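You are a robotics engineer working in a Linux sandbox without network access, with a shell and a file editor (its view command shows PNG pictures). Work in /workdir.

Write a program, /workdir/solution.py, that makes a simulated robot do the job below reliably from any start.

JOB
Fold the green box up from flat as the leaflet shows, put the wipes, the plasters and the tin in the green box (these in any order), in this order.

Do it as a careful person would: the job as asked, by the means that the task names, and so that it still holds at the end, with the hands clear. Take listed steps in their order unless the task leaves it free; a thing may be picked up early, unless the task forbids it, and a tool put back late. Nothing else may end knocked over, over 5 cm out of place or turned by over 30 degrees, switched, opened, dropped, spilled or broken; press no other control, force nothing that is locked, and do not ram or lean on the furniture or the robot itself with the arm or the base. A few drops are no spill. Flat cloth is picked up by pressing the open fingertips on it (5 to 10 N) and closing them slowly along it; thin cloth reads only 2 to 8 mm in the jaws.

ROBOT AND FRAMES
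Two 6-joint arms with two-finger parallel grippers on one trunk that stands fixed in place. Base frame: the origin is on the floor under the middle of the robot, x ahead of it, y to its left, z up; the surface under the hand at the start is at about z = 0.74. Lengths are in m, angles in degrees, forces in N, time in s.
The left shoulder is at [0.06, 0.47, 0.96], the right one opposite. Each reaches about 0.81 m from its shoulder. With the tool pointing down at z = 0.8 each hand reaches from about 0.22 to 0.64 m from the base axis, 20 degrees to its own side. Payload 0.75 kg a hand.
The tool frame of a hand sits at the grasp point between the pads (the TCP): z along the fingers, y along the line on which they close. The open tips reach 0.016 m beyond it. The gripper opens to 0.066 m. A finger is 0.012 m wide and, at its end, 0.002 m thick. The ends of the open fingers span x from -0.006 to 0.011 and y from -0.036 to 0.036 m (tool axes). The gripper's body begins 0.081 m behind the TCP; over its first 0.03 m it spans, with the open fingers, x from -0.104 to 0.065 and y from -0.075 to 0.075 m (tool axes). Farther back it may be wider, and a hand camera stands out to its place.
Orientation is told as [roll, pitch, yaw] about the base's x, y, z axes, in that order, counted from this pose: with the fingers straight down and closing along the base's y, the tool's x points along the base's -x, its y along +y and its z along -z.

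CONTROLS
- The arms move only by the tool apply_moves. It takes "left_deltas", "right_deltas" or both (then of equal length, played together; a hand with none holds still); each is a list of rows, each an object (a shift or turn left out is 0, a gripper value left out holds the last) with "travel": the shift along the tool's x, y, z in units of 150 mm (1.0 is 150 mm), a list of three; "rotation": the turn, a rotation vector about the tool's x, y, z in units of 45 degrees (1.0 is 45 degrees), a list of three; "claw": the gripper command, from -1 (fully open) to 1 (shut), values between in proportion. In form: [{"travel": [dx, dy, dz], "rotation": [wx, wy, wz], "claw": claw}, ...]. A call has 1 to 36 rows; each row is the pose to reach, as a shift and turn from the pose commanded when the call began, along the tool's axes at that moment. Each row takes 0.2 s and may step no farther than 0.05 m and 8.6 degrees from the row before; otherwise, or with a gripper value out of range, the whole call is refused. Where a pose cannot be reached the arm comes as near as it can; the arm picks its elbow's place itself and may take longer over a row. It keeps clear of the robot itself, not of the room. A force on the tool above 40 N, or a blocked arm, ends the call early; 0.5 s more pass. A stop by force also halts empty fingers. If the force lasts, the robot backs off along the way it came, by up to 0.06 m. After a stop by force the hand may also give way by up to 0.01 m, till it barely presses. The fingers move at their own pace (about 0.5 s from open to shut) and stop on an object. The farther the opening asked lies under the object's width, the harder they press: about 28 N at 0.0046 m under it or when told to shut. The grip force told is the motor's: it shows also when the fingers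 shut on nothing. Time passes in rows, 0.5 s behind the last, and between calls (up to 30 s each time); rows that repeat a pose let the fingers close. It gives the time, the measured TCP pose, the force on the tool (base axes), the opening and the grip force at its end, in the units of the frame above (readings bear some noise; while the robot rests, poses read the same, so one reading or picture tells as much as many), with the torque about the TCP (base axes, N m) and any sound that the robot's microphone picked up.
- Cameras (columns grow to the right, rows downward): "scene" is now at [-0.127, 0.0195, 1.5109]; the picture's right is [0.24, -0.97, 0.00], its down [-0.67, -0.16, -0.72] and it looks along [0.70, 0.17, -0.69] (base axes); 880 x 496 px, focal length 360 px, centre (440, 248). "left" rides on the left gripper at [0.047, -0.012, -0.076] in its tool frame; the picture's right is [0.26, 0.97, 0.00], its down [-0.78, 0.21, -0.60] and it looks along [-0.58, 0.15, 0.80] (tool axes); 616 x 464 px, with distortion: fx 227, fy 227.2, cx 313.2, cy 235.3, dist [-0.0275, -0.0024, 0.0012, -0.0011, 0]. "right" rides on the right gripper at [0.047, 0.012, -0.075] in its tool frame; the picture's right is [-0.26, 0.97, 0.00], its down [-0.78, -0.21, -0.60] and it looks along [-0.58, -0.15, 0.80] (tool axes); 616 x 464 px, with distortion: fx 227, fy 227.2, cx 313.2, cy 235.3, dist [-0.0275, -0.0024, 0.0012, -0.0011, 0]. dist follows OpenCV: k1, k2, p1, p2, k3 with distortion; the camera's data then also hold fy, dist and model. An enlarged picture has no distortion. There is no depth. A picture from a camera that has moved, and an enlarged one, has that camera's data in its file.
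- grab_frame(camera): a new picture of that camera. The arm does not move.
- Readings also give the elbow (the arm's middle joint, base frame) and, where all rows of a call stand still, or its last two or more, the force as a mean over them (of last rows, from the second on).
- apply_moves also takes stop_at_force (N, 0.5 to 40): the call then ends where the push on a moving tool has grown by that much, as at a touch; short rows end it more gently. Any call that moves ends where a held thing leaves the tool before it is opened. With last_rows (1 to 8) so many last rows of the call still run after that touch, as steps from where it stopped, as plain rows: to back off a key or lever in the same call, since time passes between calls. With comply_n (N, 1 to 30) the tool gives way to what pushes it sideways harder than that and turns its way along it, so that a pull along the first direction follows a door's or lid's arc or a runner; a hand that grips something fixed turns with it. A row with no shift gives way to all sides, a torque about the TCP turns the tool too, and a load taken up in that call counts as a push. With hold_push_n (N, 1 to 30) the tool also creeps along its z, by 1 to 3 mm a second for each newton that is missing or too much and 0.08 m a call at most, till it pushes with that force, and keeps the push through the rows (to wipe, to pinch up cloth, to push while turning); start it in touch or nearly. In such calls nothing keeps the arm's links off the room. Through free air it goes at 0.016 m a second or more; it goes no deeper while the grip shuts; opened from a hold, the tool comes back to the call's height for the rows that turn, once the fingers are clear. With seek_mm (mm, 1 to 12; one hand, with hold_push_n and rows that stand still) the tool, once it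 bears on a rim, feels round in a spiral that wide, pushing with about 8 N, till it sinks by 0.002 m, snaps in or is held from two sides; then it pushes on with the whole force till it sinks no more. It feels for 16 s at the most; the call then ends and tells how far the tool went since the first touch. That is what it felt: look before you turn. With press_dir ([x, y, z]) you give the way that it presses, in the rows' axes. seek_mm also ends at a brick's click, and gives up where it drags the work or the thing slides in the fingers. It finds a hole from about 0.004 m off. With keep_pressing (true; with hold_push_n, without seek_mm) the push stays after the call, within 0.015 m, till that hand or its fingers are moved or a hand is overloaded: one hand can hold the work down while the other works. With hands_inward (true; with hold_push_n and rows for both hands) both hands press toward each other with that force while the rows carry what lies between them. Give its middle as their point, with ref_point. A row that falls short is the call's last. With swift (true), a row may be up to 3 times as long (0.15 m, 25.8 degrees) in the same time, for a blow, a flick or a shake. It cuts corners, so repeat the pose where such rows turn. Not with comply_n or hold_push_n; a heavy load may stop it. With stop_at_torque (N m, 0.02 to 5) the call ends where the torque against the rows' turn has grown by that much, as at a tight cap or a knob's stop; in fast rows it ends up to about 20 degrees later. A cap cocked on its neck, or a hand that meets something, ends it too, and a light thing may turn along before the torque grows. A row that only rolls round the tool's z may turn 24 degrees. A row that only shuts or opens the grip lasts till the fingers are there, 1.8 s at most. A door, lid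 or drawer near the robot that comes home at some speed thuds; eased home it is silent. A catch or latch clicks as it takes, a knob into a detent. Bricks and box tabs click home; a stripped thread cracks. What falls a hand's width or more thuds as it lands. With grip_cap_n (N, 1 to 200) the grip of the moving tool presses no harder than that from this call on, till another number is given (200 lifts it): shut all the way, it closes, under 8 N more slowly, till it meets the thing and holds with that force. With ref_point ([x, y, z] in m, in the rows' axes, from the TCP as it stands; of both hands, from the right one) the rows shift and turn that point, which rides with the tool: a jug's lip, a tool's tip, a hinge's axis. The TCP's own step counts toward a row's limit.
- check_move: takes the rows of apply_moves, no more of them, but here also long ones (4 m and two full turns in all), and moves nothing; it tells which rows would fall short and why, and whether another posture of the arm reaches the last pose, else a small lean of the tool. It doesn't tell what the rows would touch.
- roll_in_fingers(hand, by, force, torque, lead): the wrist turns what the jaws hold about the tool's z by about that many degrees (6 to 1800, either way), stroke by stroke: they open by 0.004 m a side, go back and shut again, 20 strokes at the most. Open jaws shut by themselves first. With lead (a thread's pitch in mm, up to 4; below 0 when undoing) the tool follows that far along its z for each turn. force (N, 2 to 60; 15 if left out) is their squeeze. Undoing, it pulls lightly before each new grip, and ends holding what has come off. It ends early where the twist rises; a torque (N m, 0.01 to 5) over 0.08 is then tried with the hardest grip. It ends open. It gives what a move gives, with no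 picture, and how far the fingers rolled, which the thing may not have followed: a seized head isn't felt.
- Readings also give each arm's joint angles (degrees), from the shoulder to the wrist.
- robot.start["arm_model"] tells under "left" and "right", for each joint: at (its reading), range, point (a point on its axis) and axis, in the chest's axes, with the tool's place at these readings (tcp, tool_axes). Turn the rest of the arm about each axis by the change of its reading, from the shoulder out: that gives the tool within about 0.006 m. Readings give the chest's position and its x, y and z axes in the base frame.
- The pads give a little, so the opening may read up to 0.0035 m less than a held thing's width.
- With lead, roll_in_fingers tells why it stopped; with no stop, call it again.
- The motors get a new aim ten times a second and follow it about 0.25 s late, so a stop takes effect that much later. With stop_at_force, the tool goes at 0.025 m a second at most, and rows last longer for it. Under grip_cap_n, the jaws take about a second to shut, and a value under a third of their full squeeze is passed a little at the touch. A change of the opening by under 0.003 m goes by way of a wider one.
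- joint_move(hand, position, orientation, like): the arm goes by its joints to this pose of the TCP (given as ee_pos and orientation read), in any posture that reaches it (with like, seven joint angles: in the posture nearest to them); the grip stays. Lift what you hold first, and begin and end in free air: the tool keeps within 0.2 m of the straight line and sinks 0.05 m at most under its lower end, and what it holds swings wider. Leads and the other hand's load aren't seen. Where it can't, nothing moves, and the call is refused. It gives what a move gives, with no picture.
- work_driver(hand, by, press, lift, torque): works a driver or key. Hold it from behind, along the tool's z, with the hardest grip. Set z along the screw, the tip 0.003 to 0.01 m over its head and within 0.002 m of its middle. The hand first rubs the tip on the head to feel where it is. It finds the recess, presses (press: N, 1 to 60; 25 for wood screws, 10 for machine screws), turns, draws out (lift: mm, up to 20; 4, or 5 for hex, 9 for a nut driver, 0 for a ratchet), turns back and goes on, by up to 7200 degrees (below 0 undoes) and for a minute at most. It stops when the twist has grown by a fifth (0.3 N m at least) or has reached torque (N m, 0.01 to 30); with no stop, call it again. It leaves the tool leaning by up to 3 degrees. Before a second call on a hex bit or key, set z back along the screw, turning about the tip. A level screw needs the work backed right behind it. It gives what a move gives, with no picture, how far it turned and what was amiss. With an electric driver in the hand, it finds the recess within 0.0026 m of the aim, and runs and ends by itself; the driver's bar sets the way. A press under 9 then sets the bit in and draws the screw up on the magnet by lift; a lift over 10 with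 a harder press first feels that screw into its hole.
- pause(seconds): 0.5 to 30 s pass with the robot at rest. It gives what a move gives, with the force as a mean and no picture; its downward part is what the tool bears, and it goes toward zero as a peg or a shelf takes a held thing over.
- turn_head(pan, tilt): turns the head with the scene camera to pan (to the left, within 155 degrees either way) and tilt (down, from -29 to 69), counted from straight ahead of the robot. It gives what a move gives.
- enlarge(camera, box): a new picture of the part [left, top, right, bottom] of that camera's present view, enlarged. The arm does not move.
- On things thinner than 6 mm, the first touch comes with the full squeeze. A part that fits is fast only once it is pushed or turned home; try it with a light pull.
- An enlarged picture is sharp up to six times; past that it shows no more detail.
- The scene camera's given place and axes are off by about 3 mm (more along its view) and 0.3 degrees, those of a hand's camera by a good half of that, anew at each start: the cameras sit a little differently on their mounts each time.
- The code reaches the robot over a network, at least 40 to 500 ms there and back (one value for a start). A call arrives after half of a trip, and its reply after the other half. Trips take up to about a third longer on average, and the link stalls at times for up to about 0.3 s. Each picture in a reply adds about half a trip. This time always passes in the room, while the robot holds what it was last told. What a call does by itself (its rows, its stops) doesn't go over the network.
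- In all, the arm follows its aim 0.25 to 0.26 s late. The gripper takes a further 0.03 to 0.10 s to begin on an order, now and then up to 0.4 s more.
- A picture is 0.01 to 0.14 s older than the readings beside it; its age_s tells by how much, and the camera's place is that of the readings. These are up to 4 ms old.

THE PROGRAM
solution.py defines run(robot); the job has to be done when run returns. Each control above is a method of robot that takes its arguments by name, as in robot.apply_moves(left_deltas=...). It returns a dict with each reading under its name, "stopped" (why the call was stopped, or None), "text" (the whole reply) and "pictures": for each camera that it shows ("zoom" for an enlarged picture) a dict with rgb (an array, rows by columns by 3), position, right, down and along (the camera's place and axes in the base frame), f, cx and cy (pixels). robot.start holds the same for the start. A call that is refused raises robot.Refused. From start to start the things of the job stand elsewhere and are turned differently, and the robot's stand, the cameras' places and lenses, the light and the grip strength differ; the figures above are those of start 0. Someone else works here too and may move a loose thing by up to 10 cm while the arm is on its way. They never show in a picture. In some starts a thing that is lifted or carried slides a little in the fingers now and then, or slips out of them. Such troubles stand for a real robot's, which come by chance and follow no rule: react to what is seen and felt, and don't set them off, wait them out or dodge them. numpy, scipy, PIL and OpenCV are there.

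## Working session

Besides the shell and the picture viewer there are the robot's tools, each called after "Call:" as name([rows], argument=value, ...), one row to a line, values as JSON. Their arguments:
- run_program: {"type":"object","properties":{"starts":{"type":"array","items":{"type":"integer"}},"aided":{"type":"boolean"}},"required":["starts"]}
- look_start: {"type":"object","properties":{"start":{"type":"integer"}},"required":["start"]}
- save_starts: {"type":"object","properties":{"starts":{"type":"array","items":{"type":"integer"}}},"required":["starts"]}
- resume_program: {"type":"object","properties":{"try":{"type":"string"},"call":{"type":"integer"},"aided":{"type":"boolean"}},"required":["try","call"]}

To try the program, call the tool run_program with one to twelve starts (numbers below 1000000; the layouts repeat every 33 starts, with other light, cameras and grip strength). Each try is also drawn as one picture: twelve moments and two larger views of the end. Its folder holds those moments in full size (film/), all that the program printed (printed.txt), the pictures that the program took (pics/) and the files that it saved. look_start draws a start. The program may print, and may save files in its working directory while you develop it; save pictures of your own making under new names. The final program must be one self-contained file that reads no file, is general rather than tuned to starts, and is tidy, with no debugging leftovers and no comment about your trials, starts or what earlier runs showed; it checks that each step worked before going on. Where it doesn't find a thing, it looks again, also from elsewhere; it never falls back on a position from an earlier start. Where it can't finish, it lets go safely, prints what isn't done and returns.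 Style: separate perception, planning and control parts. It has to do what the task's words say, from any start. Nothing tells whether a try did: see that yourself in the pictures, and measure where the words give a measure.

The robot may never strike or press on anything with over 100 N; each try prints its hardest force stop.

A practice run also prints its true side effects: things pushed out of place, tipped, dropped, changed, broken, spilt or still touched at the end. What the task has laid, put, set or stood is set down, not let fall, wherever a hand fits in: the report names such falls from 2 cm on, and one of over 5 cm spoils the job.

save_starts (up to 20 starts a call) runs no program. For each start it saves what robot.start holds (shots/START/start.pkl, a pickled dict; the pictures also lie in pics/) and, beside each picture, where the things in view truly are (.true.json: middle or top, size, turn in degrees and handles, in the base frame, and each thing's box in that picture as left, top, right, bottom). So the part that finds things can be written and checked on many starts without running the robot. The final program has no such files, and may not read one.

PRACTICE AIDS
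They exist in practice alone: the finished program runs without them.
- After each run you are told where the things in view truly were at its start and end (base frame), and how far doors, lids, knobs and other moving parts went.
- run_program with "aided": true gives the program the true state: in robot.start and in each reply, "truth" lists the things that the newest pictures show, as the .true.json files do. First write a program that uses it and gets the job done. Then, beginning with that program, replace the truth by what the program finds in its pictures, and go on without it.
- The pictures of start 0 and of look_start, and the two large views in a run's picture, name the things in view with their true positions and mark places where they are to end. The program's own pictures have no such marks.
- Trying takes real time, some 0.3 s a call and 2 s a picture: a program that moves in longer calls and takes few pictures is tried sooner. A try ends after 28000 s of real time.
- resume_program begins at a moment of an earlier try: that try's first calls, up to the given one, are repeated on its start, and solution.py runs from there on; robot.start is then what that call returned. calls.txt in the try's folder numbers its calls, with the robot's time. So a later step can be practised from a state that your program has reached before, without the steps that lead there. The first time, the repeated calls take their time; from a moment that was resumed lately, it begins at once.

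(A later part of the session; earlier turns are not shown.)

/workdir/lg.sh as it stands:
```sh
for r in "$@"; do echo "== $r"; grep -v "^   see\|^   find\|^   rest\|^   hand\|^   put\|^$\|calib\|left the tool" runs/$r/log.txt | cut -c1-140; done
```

Call:
run_program(starts=[1990,1985,1988,1991,1992,1993,1995,1996], aided=true)

```text
start 1990: the program ran to its end; ended at 982 s after 664 calls; force stops 2, the hardest at 40 N; side effects: none; picture: runs/097_start1990/film.png
truly, at the start (base frame, m): green box middle [0.378, -0.051, 0.741], turned -125.0 degrees; wipes middle [0.214, -0.338, 0.762], turned -89.0 degrees; green box inside top [0.381, -0.053, 0.743], turned -125.0 degrees; plasters middle [0.294, -0.331, 0.759], turned -86.0 degrees; tin middle [0.374, -0.325, 0.761], turned -85.0 degrees; green box front wall middle [0.304, 0.002, 0.741], turned to 0.0 degrees (shut 90.0, open 0.0); green box right front ear middle [0.235, -0.099, 0.741], turned to 0.0 degrees (shut 90.0, open 0.0); small bamboo board middle [0.299, -0.331, 0.743], turned -85.0 degrees; green box right outer wall middle [0.304, -0.155, 0.741], turned to 0.0 degrees (shut 90.0, open 0.0); green box left front ear middle [0.376, 0.101, 0.741], turned to 0.0 degrees (shut 90.0, open 0.0); green box right wall top middle [0.286, -0.181, 0.741], turned to 0.0 degrees (shut 90.0, open 0.0); green box left outer wall middle [0.452, 0.053, 0.741], turned to 0.0 degrees (shut 90.0, open 0.0); green box back wall middle [0.452, -0.103, 0.741], turned to 0.0 degrees (shut 90.0, open 0.0); green box right inner wall middle [0.267, -0.207, 0.741], turned to 0.0 degrees (shut 90.0, open 0.0); green box right back ear middle [0.38, -0.202, 0.741], turned to 0.0 degrees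 (shut 90.0, open 0.0); green box left wall top middle [0.471, 0.08, 0.741], turned to 0.0 degrees (shut 90.0, open 0.0)
truly, at the end (base frame, m): green box middle [0.425, 0.003, 0.741], turned -4.0 degrees; wipes middle [0.465, 0.004, 0.758], turned 83.0 degrees; green box inside top [0.425, 0.007, 0.743], turned -4.0 degrees; plasters middle [0.405, -0.007, 0.755], turned -93.0 degrees; tin middle [0.36, 0.021, 0.757], turned 98.0 degrees; small bamboo board middle [0.299, -0.331, 0.743], turned -85.0 degrees; orange t-shirt middle [0.537, -0.331, 0.792], its own corners (two of the hem, then the upper outer ends) [[0.646, -0.306, 0.795], [0.644, -0.381, 0.79], [0.566, -0.399, 0.791], [0.567, -0.267, 0.793]], the middle of its top edge [0.648, -0.328, 0.791], 28% lying open; teal-banded bottle middle [0.215, 0.74, 0.785], turned 0.0 degrees; black-banded bottle middle [0.145, 0.715, 0.785], turned 0.0 degrees; folded blue t-shirt middle [0.545, -0.342, 0.771], turned -89.0 degrees; folded blue t-shirt middle [0.555, -0.338, 0.75], turned -91.0 degrees; red-banded bottle middle [0.145, 0.79, 0.785], turned 0.0 degrees
truly, parts that move: green box front wall turns from 90 (shut) to 0 (open) degrees: 0 at the start, 0 to 138.6 on the way, 87.6 at the end; green box right front ear turns from 90 (shut) to 0 (open) degrees: 0 at the start, -3.5 to 150.6 on the way, 89.5 at the end; green box right outer wall turns from 90 (shut) to 0 (open) degrees: 0 at the start, 0 to 93.6 on the way, 89.5 at the end; green box left front ear turns from 90 (shut) to 0 (open) degrees: 0 at the start, -3.5 to 149.6 on the way, 89.5 at the end; green box right wall top turns from 90 (shut) to 0 (open) degrees: 0 at the start, 0 to 98.9 on the way, 82 at the end; green box left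 outer wall turns from 90 (shut) to 0 (open) degrees: 0 at the start, 0 to 94.4 on the way, 89.6 at the end; green box back wall turns from 90 (shut) to 0 (open) degrees: 0 at the start, 0 to 137.5 on the way, 87.1 at the end; green box right inner wall turns from 90 (shut) to 0 (open) degrees: 0 at the start, 0 to 98.8 on the way, 97.2 at the end
Interrupted (pinch F): stopped in row 6 (left hand): the force on the tool passed its limit at 40 N (the readings are from after t
Interrupted (pinch B): stopped in row 6 (left hand): the force on the tool passed its limit at 40 N (the readings are from after t
Done: the box is folded and holds all three goods.
END 664 t981 (425,3,-4) F88? LF90? RF90? B87? LB90? RB90? Lo90? Lt80? Li99? Ro90? Rt82? Ri97?

start 1985: the program ran to its end; ended at 886 s after 590 calls; force stops 0; side effects: none; picture: runs/097_start1985/film.png
truly, at the start (base frame, m): green box middle [0.307, 0.175, 0.741], turned -82.0 degrees; wipes middle [0.439, -0.076, 0.762], turned -51.0 degrees; green box inside top [0.311, 0.176, 0.743], turned -82.0 degrees; plasters middle [0.498, -0.022, 0.759], turned -48.0 degrees; tin middle [0.557, 0.032, 0.761], turned -48.0 degrees; green box right inner wall middle [0.335, -0.014, 0.741], turned to 0.0 degrees (shut 90.0, open 0.0); green box right wall top middle [0.33, 0.017, 0.741], turned to 0.0 degrees (shut 90.0, open 0.0); green box right outer wall middle [0.326, 0.049, 0.741], turned to 0.0 degrees (shut 90.0, open 0.0); green box left back ear middle [0.378, 0.309, 0.741], turned to 0.0 degrees (shut 90.0, open 0.0); green box left outer wall middle [0.289, 0.302, 0.741], turned to 0.0 degrees (shut 90.0, open 0.0); green box left wall top middle [0.284, 0.334, 0.741],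 turned to 0.0 degrees (shut 90.0, open 0.0); green box back wall middle [0.397, 0.188, 0.741], turned to 0.0 degrees (shut 90.0, open 0.0); green box right back ear middle [0.413, 0.067, 0.741], turned to 0.0 degrees (shut 90.0, open 0.0); green box right front ear middle [0.237, 0.042, 0.741], turned to 0.0 degrees (shut 90.0, open 0.0); small bamboo board middle [0.502, -0.019, 0.743], turned -48.0 degrees; green box left inner wall middle [0.28, 0.365, 0.741], turned to 0.0 degrees (shut 90.0, open 0.0)
truly, at the end (base frame, m): green box middle [0.319, 0.165, 0.742], turned -83.0 degrees; wipes middle [0.44, -0.078, 0.762], turned -53.0 degrees; green box inside top [0.323, 0.166, 0.744], turned -83.0 degrees; plasters middle [0.501, -0.026, 0.759], turned -50.0 degrees; tin middle [0.561, 0.026, 0.761], turned -49.0 degrees; green box left front ear middle [0.266, 0.26, 0.775], turned to 78.1 degrees (shut 90.0, open 0.0); green box front wall middle [0.251, 0.158, 0.77], turned to 77.2 degrees (shut 90.0, open 0.0); green box left inner wall middle [0.299, 0.324, 0.812], turned to 1.2 degrees (shut 90.0, open 0.0); green box left wall top middle [0.302, 0.304, 0.788], turned to 1.1 degrees (shut 90.0, open 0.0); green box left outer wall middle [0.305, 0.283, 0.764], turned to 47.9 degrees (shut 90.0, open 0.0); green box left back ear middle [0.347, 0.27, 0.775], turned to 77.9 degrees (shut 90.0, open 0.0); green box back wall middle [0.385, 0.173, 0.772], turned to 79.7 degrees (shut 90.0, open 0.0); green box right front ear middle [0.289, 0.06, 0.775], turned to 75.8 degrees (shut 90.0, open 0.0); green box right outer wall middle [0.334, 0.04, 0.748], turned to 12.2 degrees (shut 90.0, open 0.0); green box right back ear middle [0.417, 0.062, 0.767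], turned to -44.3 degrees (shut 90.0, open 0.0); green box right wall top middle [0.337, 0.008, 0.755], turned to 1.2 degrees (shut 90.0, open 0.0)
truly, parts that move: green box right inner wall turns from 90 (shut) to 0 (open) degrees: 0 at the start, 0 to 3.4 on the way, 1.2 at the end; green box right wall top turns from 90 (shut) to 0 (open) degrees: 0 at the start, -0.1 to 5 on the way, 1.2 at the end; green box right outer wall turns from 90 (shut) to 0 (open) degrees: 0 at the start, -0.5 to 90.9 on the way, 12.2 at the end; green box left back ear turns from 90 (shut) to 0 (open) degrees: 0 at the start, -2.7 to 150.6 on the way, 77.9 at the end; green box left outer wall turns from 90 (shut) to 0 (open) degrees: 0 at the start, 0 to 95 on the way, 47.9 at the end; green box left wall top turns from 90 (shut) to 0 (open) degrees: 0 at the start, -0.1 to 8.3 on the way, 1.1 at the end; green box back wall turns from 90 (shut) to 0 (open) degrees: 0 at the start, 0 to 138.2 on the way, 79.7 at the end; green box right back ear turns from 90 (shut) to 0 (open) degrees: 0 at the start, -90.8 to 0 on the way, -44.3 at the end
Interrupted (ear RB): no card between the fingers
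Interrupted (ear RB): no card between the fingers
Interrupted (ear RB): no card between the fingers
Interrupted (ear RB): no card between the fingers
Interrupted (tuck L): the fingers have slipped off the card
Stopped: no place found to tip R
Not done: folding the box (tip R, tuck L, tuck R); putting the tin in; putting the plasters in; putting the wipes in
END 590 t886 (319,165,-83) F77 LF78 RF76 B80 LB78 RB-44 Lo48 Ro12

start 1988: the program ran to its end; ended at 1101 s after 657 calls; force stops 0; side effects: none; picture: runs/097_start1988/film.png
truly, at the start (base frame, m): green box middle [0.286, 0.255, 0.741], turned -63.0 degrees; wipes middle [0.436, -0.078, 0.762], turned -53.0 degrees; green box inside top [0.29, 0.257, 0.743], turned -63.0 degrees; plasters middle [0.497, -0.026, 0.759], turned -50.0 degrees; tin middle [0.558, 0.025, 0.761], turned -50.0 degrees; green box back wall middle [0.367, 0.296, 0.741], turned to 0.0 degrees (shut 90.0, open 0.0); green box right back ear middle [0.421, 0.186, 0.741], turned to 0.0 degrees (shut 90.0, open 0.0); green box right outer wall middle [0.344, 0.141, 0.741], turned to 0.0 degrees (shut 90.0, open 0.0); green box right inner wall middle [0.373, 0.084, 0.741], turned to 0.0 degrees (shut 90.0, open 0.0); small bamboo board middle [0.5, -0.023, 0.743], turned -50.0 degrees; green box right wall top middle [0.358, 0.112, 0.741], turned to 0.0 degrees (shut 90.0, open 0.0); green box front wall middle [0.205, 0.214, 0.741], turned to 0.0 degrees (shut 90.0, open 0.0); green box right front ear middle [0.262, 0.105, 0.741], turned to 0.0 degrees (shut 90.0, open 0.0); green box left back ear middle [0.31, 0.404, 0.741], turned to 0.0 degrees (shut 90.0, open 0.0); green box left outer wall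 middle [0.228, 0.369, 0.741], turned to 0.0 degrees (shut 90.0, open 0.0); green box left wall top middle [0.214, 0.397, 0.741], turned to 0.0 degrees (shut 90.0, open 0.0)
truly, at the end (base frame, m): green box middle [0.36, 0.107, 0.741], turned 9.0 degrees; wipes middle [0.32, 0.103, 0.758], turned -82.0 degrees; green box inside top [0.359, 0.111, 0.743], turned 9.0 degrees; plasters middle [0.374, 0.129, 0.755], turned 99.0 degrees; tin middle [0.423, 0.107, 0.757], turned 20.0 degrees; box leaflet middle [0.488, 0.684, 0.873], turned -45.0 degrees
truly, parts that move: green box back wall turns from 90 (shut) to 0 (open) degrees: 0 at the start, 0 to 140.9 on the way, 87 at the end; green box right back ear turns from 90 (shut) to 0 (open) degrees: 0 at the start, -7.7 to 149.5 on the way, 89.5 at the end; green box right outer wall turns from 90 (shut) to 0 (open) degrees: 0 at the start, 0 to 94.5 on the way, 89.6 at the end; green box right inner wall turns from 90 (shut) to 0 (open) degrees: 0 at the start, 0 to 107.8 on the way, 99.1 at the end; green box right wall top turns from 90 (shut) to 0 (open) degrees: 0 at the start, -0.1 to 98.7 on the way, 80.1 at the end; green box front wall turns from 90 (shut) to 0 (open) degrees: 0 at the start, 0 to 141.4 on the way, 87.5 at the end; green box right front ear turns from 90 (shut) to 0 (open) degrees: 0 at the start, -7.4 to 150.7 on the way, 89.5 at the end; green box left back ear turns from 90 (shut) to 0 (open) degrees: 0 at the start, -7.7 to 151.3 on the way, 89.5 at the end
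Interrupted (pinch F): a pose was not reached
Interrupted (tuck L): out of reach
Done: the box is folded and holds all three goods.
END 657 t1097 (360,107,9) F88? LF90? RF90? B87? LB90? RB90? Lo90? Lt81? Li98? Ro90? Rt80? Ri99?

start 1991: the program ran to its end; ended at 862 s after 599 calls; force stops 1, the hardest at 40 N; side effects: none; picture: runs/097_start1991/film.png
truly, at the start (base frame, m): green box middle [0.269, 0.182, 0.741], turned -65.0 degrees; wipes middle [0.431, -0.063, 0.762], turned -61.0 degrees; green box inside top [0.273, 0.184, 0.743], turned -65.0 degrees; plasters middle [0.499, -0.021, 0.759], turned -58.0 degrees; tin middle [0.566, 0.022, 0.761], turned -58.0 degrees; green box back wall middle [0.351, 0.22, 0.741], turned to 0.0 degrees (shut 90.0, open 0.0); green box left back ear middle [0.299, 0.331, 0.741], turned to 0.0 degrees (shut 90.0, open 0.0); green box right inner wall middle [0.349, 0.008, 0.741], turned to 0.0 degrees (shut 90.0, open 0.0); green box right front ear middle [0.239, 0.034, 0.741], turned to 0.0 degrees (shut 90.0, open 0.0); green box right wall top middle [0.336, 0.037, 0.741], turned to 0.0 degrees (shut 90.0, open 0.0); green box right outer wall middle [0.322, 0.066, 0.741], turned to 0.0 degrees (shut 90.0, open 0.0); green box left outer wall middle [0.216, 0.298, 0.741], turned to 0.0 degrees (shut 90.0, open 0.0); green box left wall top middle [0.202, 0.327, 0.741], turned to 0.0 degrees (shut 90.0, open 0.0); green box right back ear middle [0.401, 0.109, 0.741], turned to 0.0 degrees (shut 90.0, open 0.0); green box left inner wall middle [0.189, 0.356, 0.741], turned to 0.0 degrees (shut 90.0, open 0.0); small bamboo board middle [0.503, -0.018, 0.743], turned -58.0 degrees
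truly, at the end (base frame, m): green box middle [0.348, 0.125, 0.741], turned 35.0 degrees; wipes middle [0.315, 0.1, 0.758], turned -53.0 degrees; green box inside top [0.346, 0.128, 0.743], turned 35.0 degrees; plasters middle [0.349, 0.15, 0.755], turned 131.0 degrees; tin middle [0.407, 0.154, 0.757], turned 34.0 degrees; box leaflet middle [0.486, 0.675, 0.873], turned -45.0 degrees; green box right back ear middle [0.406, 0.208, 0.77], turned to 89.5 degrees (shut 90.0, open 0.0); green box back wall middle [0.312, 0.176, 0.771], turned to 88.5 degrees (shut 90.0, open 0.0); green box right wall top middle [0.426, 0.179, 0.8], turned to 80.4 degrees (shut 90.0, open 0.0)
truly, parts that move: green box back wall turns from 90 (shut) to 0 (open) degrees: 0 at the start, 0 to 139 on the way, 88.5 at the end; green box left back ear turns from 90 (shut) to 0 (open) degrees: 0 at the start, -4 to 150.8 on the way, 89.5 at the end; green box right inner wall turns from 90 (shut) to 0 (open) degrees: 0 at the start, 0 to 99.6 on the way, 98.7 at the end; green box right front ear turns from 90 (shut) to 0 (open) degrees: 0 at the start, -8.7 to 147.2 on the way, 89.5 at the end; green box right wall top turns from 90 (shut) to 0 (open) degrees: 0 at the start, -0.1 to 98.7 on the way, 80.4 at the end; green box right outer wall turns from 90 (shut) to 0 (open) degrees: 0 at the start, -0.1 to 94.5 on the way, 89.6 at the end; green box left outer wall turns from 90 (shut) to 0 (open) degrees: 0 at the start, 0 to 94.6 on the way, 89.5 at the end; green box left wall top turns from 90 (shut) to 0 (open) degrees: 0 at the start, -0.1 to 99.5 on the way, 82.8 at the end
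Interrupted (pinch B): stopped in row 6 (left hand): the force on the tool passed its limit at 40 N (the readings are from after t
Interrupted (ear RB): no card between the fingers
Done: the box is folded and holds all three goods.
END 599 t860 (348,125,35) F87? LF90? RF90? B88 LB90? RB90 Lo90? Lt83? Li96? Ro90? Rt80 Ri99?

start 1992: the program ran to its end; ended at 787 s after 578 calls; force stops 1, the hardest at 40 N; side effects: none; picture: runs/097_start1992/film.png
truly, at the start (base frame, m): green box middle [0.311, 0.237, 0.741], turned -68.0 degrees; wipes middle [0.48, -0.043, 0.762], turned -46.0 degrees; green box inside top [0.315, 0.239, 0.743], turned -68.0 degrees; plasters middle [0.534, 0.016, 0.759], turned -43.0 degrees; tin middle [0.588, 0.075, 0.761], turned -42.0 degrees; green box right inner wall middle [0.384, 0.06, 0.741], turned to 0.0 degrees (shut 90.0, open 0.0); green box right wall top middle [0.372, 0.089, 0.741], turned to 0.0 degrees (shut 90.0, open 0.0); green box right front ear middle [0.275, 0.09, 0.741], turned to 0.0 degrees (shut 90.0, open 0.0); green box right outer wall middle [0.36, 0.119, 0.741], turned to 0.0 degrees (shut 90.0, open 0.0); small bamboo board middle [0.537, 0.02, 0.743], turned -42.0 degrees; green box back wall middle [0.395, 0.272, 0.741], turned to 0.0 degrees (shut 90.0, open 0.0); green box right back ear middle [0.44, 0.158, 0.741], turned to 0.0 degrees (shut 90.0, open 0.0); green box left back ear middle [0.347, 0.384, 0.741], turned to 0.0 degrees (shut 90.0, open 0.0); green box left outer wall middle [0.262, 0.355, 0.741], turned to 0.0 degrees (shut 90.0, open 0.0); green box left wall top middle [0.25, 0.385, 0.741], turned to 0.0 degrees (shut 90.0, open 0.0); green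 box left inner wall middle [0.238, 0.414, 0.741], turned to 0.0 degrees (shut 90.0, open 0.0)
truly, at the end (base frame, m): green box middle [0.363, 0.16, 0.741], turned 20.0 degrees; wipes middle [0.327, 0.145, 0.758], turned 112.0 degrees; green box inside top [0.362, 0.164, 0.743], turned 20.0 degrees; plasters middle [0.372, 0.187, 0.755], turned 113.0 degrees; tin middle [0.426, 0.178, 0.757], turned 34.0 degrees; box leaflet middle [0.524, 0.719, 0.873], turned -45.0 degrees; green box back wall middle [0.341, 0.219, 0.771], turned to 87.0 degrees (shut 90.0, open 0.0); green box right back ear middle [0.44, 0.226, 0.771], turned to 89.5 degrees (shut 90.0, open 0.0); green box right wall top middle [0.453, 0.193, 0.8], turned to 81.0 degrees (shut 90.0, open 0.0)
truly, parts that move: green box right inner wall turns from 90 (shut) to 0 (open) degrees: 0 at the start, -0.1 to 110.1 on the way, 98.2 at the end; green box right wall top turns from 90 (shut) to 0 (open) degrees: 0 at the start, -0.1 to 99.3 on the way, 81 at the end; green box right front ear turns from 90 (shut) to 0 (open) degrees: 0 at the start, -6.5 to 150.9 on the way, 89.5 at the end; green box right outer wall turns from 90 (shut) to 0 (open) degrees: 0 at the start, 0 to 94.3 on the way, 89.6 at the end; green box back wall turns from 90 (shut) to 0 (open) degrees: 0 at the start, 0 to 140.7 on the way, 87 at the end; green box right back ear turns from 90 (shut) to 0 (open) degrees: 0 at the start, -6.5 to 151.2 on the way, 89.5 at the end; green box left back ear turns from 90 (shut) to 0 (open) degrees: 0 at the start, -6.5 to 151.6 on the way, 89.5 at the end; green box left outer wall turns from 90 (shut) to 0 (open) degrees: 0 at the start, 0 to 94.5 on the way, 89.5 at the end
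Interrupted (pinch B): stopped in row 4 (left hand): the force on the tool passed its limit at 40 N (the readings are from after t
Done: the box is folded and holds all three goods.
END 578 t785 (363,160,20) F89? LF90? RF90? B87 LB90? RB90 Lo90? Lt85? Li94? Ro90? Rt81 Ri98?

start 1993: the program ran to its end; ended at 913 s after 681 calls; force stops 0; side effects: none; picture: runs/097_start1993/film.png
truly, at the start (base frame, m): green box middle [0.319, 0.101, 0.741], turned -13.0 degrees; wipes middle [0.473, -0.18, 0.762], turned -43.0 degrees; green box inside top [0.32, 0.105, 0.743], turned -13.0 degrees; plasters middle [0.523, -0.118, 0.759], turned -39.0 degrees; tin middle [0.574, -0.056, 0.761], turned -39.0 degrees; green box back wall middle [0.34, 0.189, 0.741], turned to 0.0 degrees (shut 90.0, open 0.0); green box front wall middle [0.299, 0.012, 0.741], turned to 0.0 degrees (shut 90.0, open 0.0); green box right outer wall middle [0.444, 0.072, 0.741], turned to 0.0 degrees (shut 90.0, open 0.0); green box right back ear middle [0.459, 0.16, 0.741], turned to 0.0 degrees (shut 90.0, open 0.0); green box left outer wall middle [0.195, 0.129, 0.741], turned to 0.0 degrees (shut 90.0, open 0.0); green box left back ear middle [0.22, 0.215, 0.741], turned to 0.0 degrees (shut 90.0, open 0.0); green box right wall top middle [0.475, 0.065, 0.741], turned to 0.0 degrees (shut 90.0, open 0.0); green box right front ear middle [0.418, -0.014, 0.741], turned to 0.0 degrees (shut 90.0, open 0.0); green box left front ear middle [0.18, 0.041, 0.741], turned to 0.0 degrees (shut 90.0, open 0.0); green box left wall top middle [0.164, 0.137, 0.741], turned to 0.0 degrees (shut 90.0, open 0.0); green box right inner wall middle [0.506, 0.058, 0.741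], turned to 0.0 degrees (shut 90.0, open 0.0)
truly, at the end (base frame, m): green box middle [0.327, 0.062, 0.741], turned 24.0 degrees; wipes middle [0.287, 0.049, 0.758], turned -66.0 degrees; green box inside top [0.325, 0.065, 0.743], turned 24.0 degrees; plasters middle [0.336, 0.086, 0.755], turned 114.0 degrees; tin middle [0.388, 0.082, 0.757], turned -73.0 degrees; box leaflet middle [0.488, 0.613, 0.873], turned -45.0 degrees
truly, parts that move: green box back wall turns from 90 (shut) to 0 (open) degrees: 0 at the start, 0 to 140.4 on the way, 89.2 at the end; green box front wall turns from 90 (shut) to 0 (open) degrees: 0 at the start, 0 to 135.6 on the way, 88.4 at the end; green box right outer wall turns from 90 (shut) to 0 (open) degrees: 0 at the start, 0 to 94.7 on the way, 89.6 at the end; green box right back ear turns from 90 (shut) to 0 (open) degrees: 0 at the start, -5.8 to 150.3 on the way, 89.5 at the end; green box left outer wall turns from 90 (shut) to 0 (open) degrees: 0 at the start, 0 to 94.7 on the way, 89.6 at the end; green box left back ear turns from 90 (shut) to 0 (open) degrees: 0 at the start, -5.8 to 147.7 on the way, 89.5 at the end; green box right wall top turns from 90 (shut) to 0 (open) degrees: 0 at the start, -0.1 to 100.1 on the way, 80.1 at the end; green box right front ear turns from 90 (shut) to 0 (open) degrees: 0 at the start, -1.4 to 148.7 on the way, 89.5 at the end
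Interrupted (tuck L): out of reach
Done: the box is folded and holds all three goods.
END 681 t913 (327,62,24) F88? LF90? RF90? B89? LB90? RB90? Lo90? Lt82? Li98? Ro90? Rt80? Ri99?

start 1995: the program ran to its end; ended at 1048 s after 603 calls; force stops 1, the hardest at 40 N; side effects: none; picture: runs/097_start1995/film.png
truly, at the start (base frame, m): green box middle [0.458, 0.102, 0.741], turned -83.0 degrees; wipes middle [0.41, -0.241, 0.762], turned -96.0 degrees; green box inside top [0.461, 0.103, 0.743], turned -83.0 degrees; plasters middle [0.49, -0.244, 0.759], turned -92.0 degrees; tin middle [0.57, -0.248, 0.761], turned -92.0 degrees; green box front wall middle [0.368, 0.091, 0.741], turned to 0.0 degrees (shut 90.0, open 0.0); green box right front ear middle [0.385, -0.031, 0.741], turned to 0.0 degrees (shut 90.0, open 0.0); green box left front ear middle [0.353, 0.212, 0.741], turned to 0.0 degrees (shut 90.0, open 0.0); green box right outer wall middle [0.474, -0.024, 0.741], turned to 0.0 degrees (shut 90.0, open 0.0); green box left outer wall middle [0.441, 0.229, 0.741], turned to 0.0 degrees (shut 90.0, open 0.0); green box right wall top middle [0.478, -0.056, 0.741], turned to 0.0 degrees (shut 90.0, open 0.0); green box left wall top middle [0.437, 0.261, 0.741], turned to 0.0 degrees (shut 90.0, open 0.0); small bamboo board middle [0.495, -0.245, 0.743], turned -92.0 degrees; green box right inner wall middle [0.482, -0.088, 0.741], turned to 0.0 degrees (shut 90.0, open 0.0); green box left inner wall middle [0.433, 0.292, 0.741], turned to 0.0 degrees (shut 90.0, open 0.0); green box back wall middle [0.547, 0.114, 0.741], turned to 0.0 degrees (shut 90.0, open 0.0)
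truly, at the end (base frame, m): green box middle [0.397, 0.019, 0.741], turned -76.0 degrees; wipes middle [0.389, 0.059, 0.758], turned -165.0 degrees; green box inside top [0.401, 0.02, 0.743], turned -76.0 degrees; plasters middle [0.422, 0.008, 0.755], turned -161.0 degrees; tin middle [0.404, -0.046, 0.757], turned 5.0 degrees; small bamboo board middle [0.495, -0.245, 0.743], turned -92.0 degrees; black-banded bottle middle [0.345, 0.815, 0.785], turned 0.0 degrees
truly, parts that move: green box front wall turns from 90 (shut) to 0 (open) degrees: 0 at the start, 0 to 140.2 on the way, 89.9 at the end; green box right front ear turns from 90 (shut) to 0 (open) degrees: 0 at the start, -6.7 to 150.9 on the way, 89.5 at the end; green box left front ear turns from 90 (shut) to 0 (open) degrees: 0 at the start, -6.7 to 150.9 on the way, 89.5 at the end; green box right outer wall turns from 90 (shut) to 0 (open) degrees: 0 at the start, 0 to 93.5 on the way, 89.6 at the end; green box left outer wall turns from 90 (shut) to 0 (open) degrees: 0 at the start, 0 to 92.8 on the way, 89.6 at the end; green box right wall top turns from 90 (shut) to 0 (open) degrees: 0 at the start, -0.1 to 99.6 on the way, 79.8 at the end; green box left wall top turns from 90 (shut) to 0 (open) degrees: 0 at the start, -0.1 to 99.5 on the way, 81.3 at the end; green box right inner wall turns from 90 (shut) to 0 (open) degrees: 0 at the start, -0.1 to 108.6 on the way, 99.3 at the end
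Interrupted (pinch B): stopped in row 6 (left hand): the force on the tool passed its limit at 40 N (the readings are from after t
Done: the box is folded and holds all three goods.
END 603 t1046 (397,19,-76) F90? LF90? RF90? B88? LB90? RB90? Lo90? Lt81? Li98? Ro90? Rt80? Ri99?

start 1996: the program ran to its end; ended at 767 s after 545 calls; force stops 0; side effects: none; picture: runs/097_start1996/film.png
truly, at the start (base frame, m): green box middle [0.296, 0.216, 0.741], turned -21.0 degrees; wipes middle [0.427, -0.072, 0.762], turned -44.0 degrees; green box inside top [0.297, 0.22, 0.743], turned -21.0 degrees; plasters middle [0.48, -0.011, 0.759], turned -41.0 degrees; tin middle [0.532, 0.05, 0.761], turned -41.0 degrees; green box right front ear middle [0.377, 0.089, 0.741], turned to 0.0 degrees (shut 90.0, open 0.0); small bamboo board middle [0.483, -0.007, 0.743], turned -41.0 degrees; green box back wall middle [0.328, 0.301, 0.741], turned to 0.0 degrees (shut 90.0, open 0.0); green box right outer wall middle [0.414, 0.17, 0.741], turned to 0.0 degrees (shut 90.0, open 0.0); green box right back ear middle [0.442, 0.255, 0.741], turned to 0.0 degrees (shut 90.0, open 0.0); green box right wall top middle [0.445, 0.158, 0.741], turned to 0.0 degrees (shut 90.0, open 0.0); green box front wall middle [0.263, 0.132, 0.741], turned to 0.0 degrees (shut 90.0, open 0.0); green box right inner wall middle [0.474, 0.147, 0.741], turned to 0.0 degrees (shut 90.0, open 0.0); green box left outer wall middle [0.177, 0.262, 0.741], turned to 0.0 degrees (shut 90.0, open 0.0); green box left back ear middle [0.214, 0.344, 0.741], turned to 0.0 degrees (shut 90.0, open 0.0); orange t-shirt middle [0.649, 0.181, 0.792], its own corners (two of the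 hem, then the upper outer ends) [[0.708, 0.276, 0.795], [0.76, 0.221, 0.79], [0.717, 0.154, 0.791], [0.625, 0.248, 0.793]], the middle of its top edge [0.726, 0.261, 0.791], 28% lying open
truly, at the end (base frame, m): green box middle [0.342, 0.155, 0.741], turned -101.0 degrees; wipes middle [0.345, 0.199, 0.758], turned -7.0 degrees; green box inside top [0.346, 0.155, 0.743], turned -101.0 degrees; plasters middle [0.361, 0.138, 0.755], turned 0.0 degrees; tin middle [0.327, 0.091, 0.757], turned -91.0 degrees; box leaflet middle [0.439, 0.689, 0.873], turned -47.0 degrees; green box left wall top middle [0.361, 0.249, 0.8], turned to 80.6 degrees (shut 90.0, open 0.0); green box left front ear middle [0.327, 0.255, 0.769], turned to 89.5 degrees (shut 90.0, open 0.0); green box left outer wall middle [0.361, 0.252, 0.771], turned to 89.6 degrees (shut 90.0, open 0.0); green box left inner wall middle [0.36, 0.245, 0.772], turned to 98.6 degrees (shut 90.0, open 0.0); green box front wall middle [0.282, 0.167, 0.771], turned to 89.5 degrees (shut 90.0, open 0.0)
truly, parts that move: green box right front ear turns from 90 (shut) to 0 (open) degrees: 0 at the start, -6.8 to 151.8 on the way, 89.5 at the end; green box back wall turns from 90 (shut) to 0 (open) degrees: 0 at the start, 0 to 142.4 on the way, 89.6 at the end; green box right outer wall turns from 90 (shut) to 0 (open) degrees: 0 at the start, 0 to 94.9 on the way, 89.6 at the end; green box right back ear turns from 90 (shut) to 0 (open) degrees: 0 at the start, -9.9 to 151.2 on the way, 89.5 at the end; green box right wall top turns from 90 (shut) to 0 (open) degrees: 0 at the start, -0.1 to 100 on the way, 82.9 at the end; green box front wall turns from 90 (shut) to 0 (open) degrees: 0 at the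 start, 0 to 141.1 on the way, 89.5 at the end; green box right inner wall turns from 90 (shut) to 0 (open) degrees: 0 at the start, 0 to 109.6 on the way, 97.1 at the end; green box left outer wall turns from 90 (shut) to 0 (open) degrees: 0 at the start, 0 to 94.3 on the way, 89.6 at the end
Done: the box is folded and holds all three goods.
END 545 t764 (342,155,-101) F90 LF90 RF90? B90? LB90 RB90? Lo90 Lt81 Li99 Ro90? Rt83? Ri97?
```

```bash
cd /workdir; sh lg.sh 097_start1985; grep -n "RB" runs/097_start1985/log.txt | cut -c1-220 | head -40
```

```text
== 097_start1985
  23 s  pinch B
17 t23 pinch B  | (307,175,-82) 
  52 s  pinch B
36 t52 pinch B  | (300,176,-81) B16
  77 s  pinch B
54 t77 pinch B  | (295,176,-81) B26
 101 s  raise B
70 t101 raise B  | (290,175,-81) B34
 118 s  bend B
83 t118 bend B  | (278,174,-82) B55
  !! 93 [('left hand out of reach, approached as far as the arm can', "row 4 (row 4: the arm would meet the robot's body; short by 0.004 m a
Interrupted (bend B): a pose was not reached
  !! 96 [('left hand out of reach, approached as far as the arm can', "row 1 (row 1: the arm would meet the robot's body; short by 0.018 m a
105 t150 move {'wall': 'B'} -> [ 345.  236. -228.] | (251,178,-79) B67
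 174 s  bend B
116 t174 bend B  | (351,224,146 T2) B69 RB-41
 196 s  pinch F
131 t196 pinch F  | (354,226,145) B79 RB-41
 224 s  pinch F
150 t224 pinch F  | (353,231,146) F11 B78 RB-40
 252 s  pinch F
170 t252 pinch F  | (349,228,146) F24 B79 RB-38
 279 s  pinch F
189 t279 pinch F  | (348,224,147) F32 B80 RB-37
 305 s  bend F
206 t305 bend F  | (348,219,148) F64 B79 RB-31
 328 s  ear RF
221 t328 ear RF  | (348,216,148) F77 B78 RB-34
 350 s  ear LF
236 t350 ear LF  | (360,221,154) F77 RF76 B76 RB-34
 373 s  ear LB
250 t373 ear LB  | (360,226,151) F77 LF78 RF76 B76 RB-39?
264 t397 move {'wall': 'F'} -> [ 315.  164. -131.] | (354,222,155) F77 LF78 RF76 B77 LB78 RB-35
 415 s  ear RB
276 t415 ear RB  | (309,163,-131) F77 LF78 RF76 B76 LB78 RB-34
Interrupted (ear RB): no card between the fingers
 442 s  ear RB
296 t442 ear RB  | (310,162,-130) F77 LF78 RF76 B73 LB78 RB-32
Interrupted (ear RB): no card between the fingers
316 t471 move {'wall': 'F'} -> [ 350.  194. -143.] | (313,164,-129) F77 LF78 RF76 B71 LB78 RB-31
 486 s  ear RB
327 t486 ear RB  | (345,193,-143 T2) F74 LF78 RF76 B71 LB78 RB-32
Interrupted (ear RB): no card between the fingers
 518 s  ear RB
347 t518 ear RB  | (348,189,-141) F74 LF78 RF76 B68 LB78 RB-29
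Interrupted (ear RB): no card between the fingers
367 t546 move {'wall': 'F'} -> [ 371.  157. -108.] | (351,186,-138) F74 LF78 RF76 B62 LB77 RB-26
 563 s  tip L
380 t563 tip L {'wall': 'F'} | (367,155,-108 T2) F72 LF78 RF76 B65 LB77 RB-29
394 t591 move {'wall': 'F'} -> [ 480.  201. -123.] | (368,155,-108 T3) F72 LF77 RF76 B65 LB77 RB-32 Lo45
408 t610 move {'wall': 'F'} -> [ 496.  200. -123.] | (475,199,-123 T3) F69 LF77 RF76 B65 LB77 RB-31 Lo45
420 t628 move {'wall': 'F'} -> [ 360.  379. -411.] | (487,199,-125 T2) F66 LF77 RF76 B65 LB77 RB-28 Lo44
434 t660 move {'wall': 'F'} -> [ 374.  380. -411.] | (353,377,-51 T3) F65 LF77 RF76 B65 LB77 RB-35? Lo44
448 t680 move {'wall': 'F'} -> [ 437.  229. -471.] | (370,376,-51 T3) F64 LF77 RF76 B65 LB77 RB-35? Lo44
460 t696 move {'wall': 'F'} -> [ 365.  380. -411.] | (436,229,-111 T3) F63 LF77 RF76 B66 LB77 RB-34? Lo44
471 t710 move {'wall': 'F'} -> [ 398.  275. -441.] | (362,378,-51 T3) F63 LF77 RF76 B66 LB77 RB-34? Lo44
 726 s  bend F
484 t726 bend F  | (395,274,-81 T3) F63 LF77 RF76 B66 LB77 RB-34? Lo44
499 t749 move {'wall': 'F'} -> [ 434.  228. -472.] | (399,273,-81) F77 LF78 RF76 B76 LB77 RB-34 Lo42
 763 s  tip R
512 t763 tip R {'wall': 'F'} | (428,226,-111) F76 LF78 RF76 B76 LB77 RB-36 Lo42
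526 t786 move {'wall': 'B'} -> [ 326.  166. -441.] | (428,225,-111) F77 LF78 RF76 B75 LB77 RB-41? Lo42 Ro41
 810 s  tuck L
540 t810 tuck L {'lean': 9} | (324,165,-81 T2) F77 LF78 RF76 B73 LB77 RB-42 Lo42 Ro41
Interrupted (tuck L): the fingers have slipped off the card
Stopped: no place found to tip R
Not done: folding the box (tip R, tuck L, tuck R); putting the tin in; putting the plasters in; putting the wipes in
END 590 t886 (319,165,-83) F77 LF78 RF76 B80 LB78 RB-44 Lo48 Ro12
37:   see 116 sl s233 d0.05 err 5.3 2.2 -0.9 F-4 RB+41
39:116 t174 bend B  | (351,224,146 T2) B69 RB-41
40:   see 120 sl s192 d0.05 err 5.0 2.1 -0.8 F-4 RB+41
41:   see 131 sl s271 d0.06 RB err 5.1 0.1 0.3 F-3 RB+39 Li+4 Ro-3
43:131 t196 pinch F  | (354,226,145) B79 RB-41
44:   see 135 sl s279 d0.06 RB err 5.5 0.1 0.2 F-3 RB+39 Li+4 Ro-3
45:   see 150 sl s264 d0.06 RB err 5.1 0.4 0.2 F-4 RB+38 Li+4 Ro-3 Ri+3
47:150 t224 pinch F  | (353,231,146) F11 B78 RB-40
48:   see 154 sl s287 d0.06 RB err 5.2 0.6 0.2 F-4 RB+38 Li+4 Ro-3 Ri+3
49:   see 170 sl s266 d0.06 RB err 6.1 -0.3 0.6 F-4 RF-3 RB+36 Li+4 Ro-3 Ri+3
51:170 t252 pinch F  | (349,228,146) F24 B79 RB-38
52:   see 174 sl s285 d0.06 RB err 6.2 -0.1 0.5 F-4 RF-3 RB+36 Li+4 Ro-3 Ri+3
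53:   see 189 sl s264 d0.06 err 5.7 0.7 -0.2 RF-4 RB+35 Li+3 Ri+3
55:189 t279 pinch F  | (348,224,147) F32 B80 RB-37
56:   see 193 sl s282 d0.05 err 5.9 0.9 -0.2 RF-5 RB+35 Li+3 Ri+3
57:   see 206 sl s236 d0.05 err 6.3 1.5 0.4 RB+29 Ri+3
59:206 t305 bend F  | (348,219,148) F64 B79 RB-31
60:   see 210 sl s251 d0.05 err 6.3 1.6 0.4 RB+30 Ri+3
61:   see 221 sl s238 d0.05 err 6.5 2.0 0.3 RB+32 Li+3 Ro-3 Ri+3
63:221 t328 ear RF  | (348,216,148) F77 B78 RB-34
64:   see 225 sl s237 d0.09 RB err 6.5 2.0 0.4 RB+32 Li+3 Ri+4
65:   see 236 sl s225 d0.08 err 5.9 1.8 0.4 RB+32 Li+4 Ri+4
67:236 t350 ear LF  | (360,221,154) F77 RF76 B76 RB-34
68:   see 239 sl s222 d0.06 err 5.6 2.0 0.3 RB+32 Li+3 Ro-3 Ri+5
69:   see 250 sl s248 d0.07 err 5.4 2.4 0.4 RB+37 Li+3 Ro-3 Ri+5
71:250 t373 ear LB  | (360,226,151) F77 LF78 RF76 B76 RB-39?
72:   see 253 sl s290 d0.04 err 5.5 2.2 0.4 RB+36 Li+3 Ro-3 Ri+5
73:   see 264 sl s230 d0.08 err 6.2 2.2 -0.6 RB+33 Li+3 Ro-3 Ri+5
74:264 t397 move {'wall': 'F'} -> [ 315.  164. -131.] | (354,222,155) F77 LF78 RF76 B77 LB78 RB-35
75:   see 267 sl s238 d0.05 err 6.3 2.4 -0.7 RB+33 Li+3 Ro-4 Ri+5
76:   see 276 sl s188 d0.11 RB err 5.3 0.0 0.3 RB+32 Li+3 Ro-3 Ri+5
77: 415 s  ear RB
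78:276 t415 ear RB  | (309,163,-131) F77 LF78 RF76 B76 LB78 RB-34
79:   see 279 sl s219 d0.14 L RB err 5.1 0.2 0.4 RB+33 Li+4 Ro-3 Ri+5
80:Interrupted (ear RB): no card between the fingers
81:   see 296 sl s283 d0.08 RB err 5.8 1.1 0.2 LF+3 RF-3 RB+31 Li+3 Ri+4
82: 442 s  ear RB
83:296 t442 ear RB  | (310,162,-130) F77 LF78 RF76 B73 LB78 RB-32
84:   see 299 sl s222 d0.14 L RB err 5.7 1.1 0.1 RB+33 Li+3 Ri+5
85:Interrupted (ear RB): no card between the fingers
```

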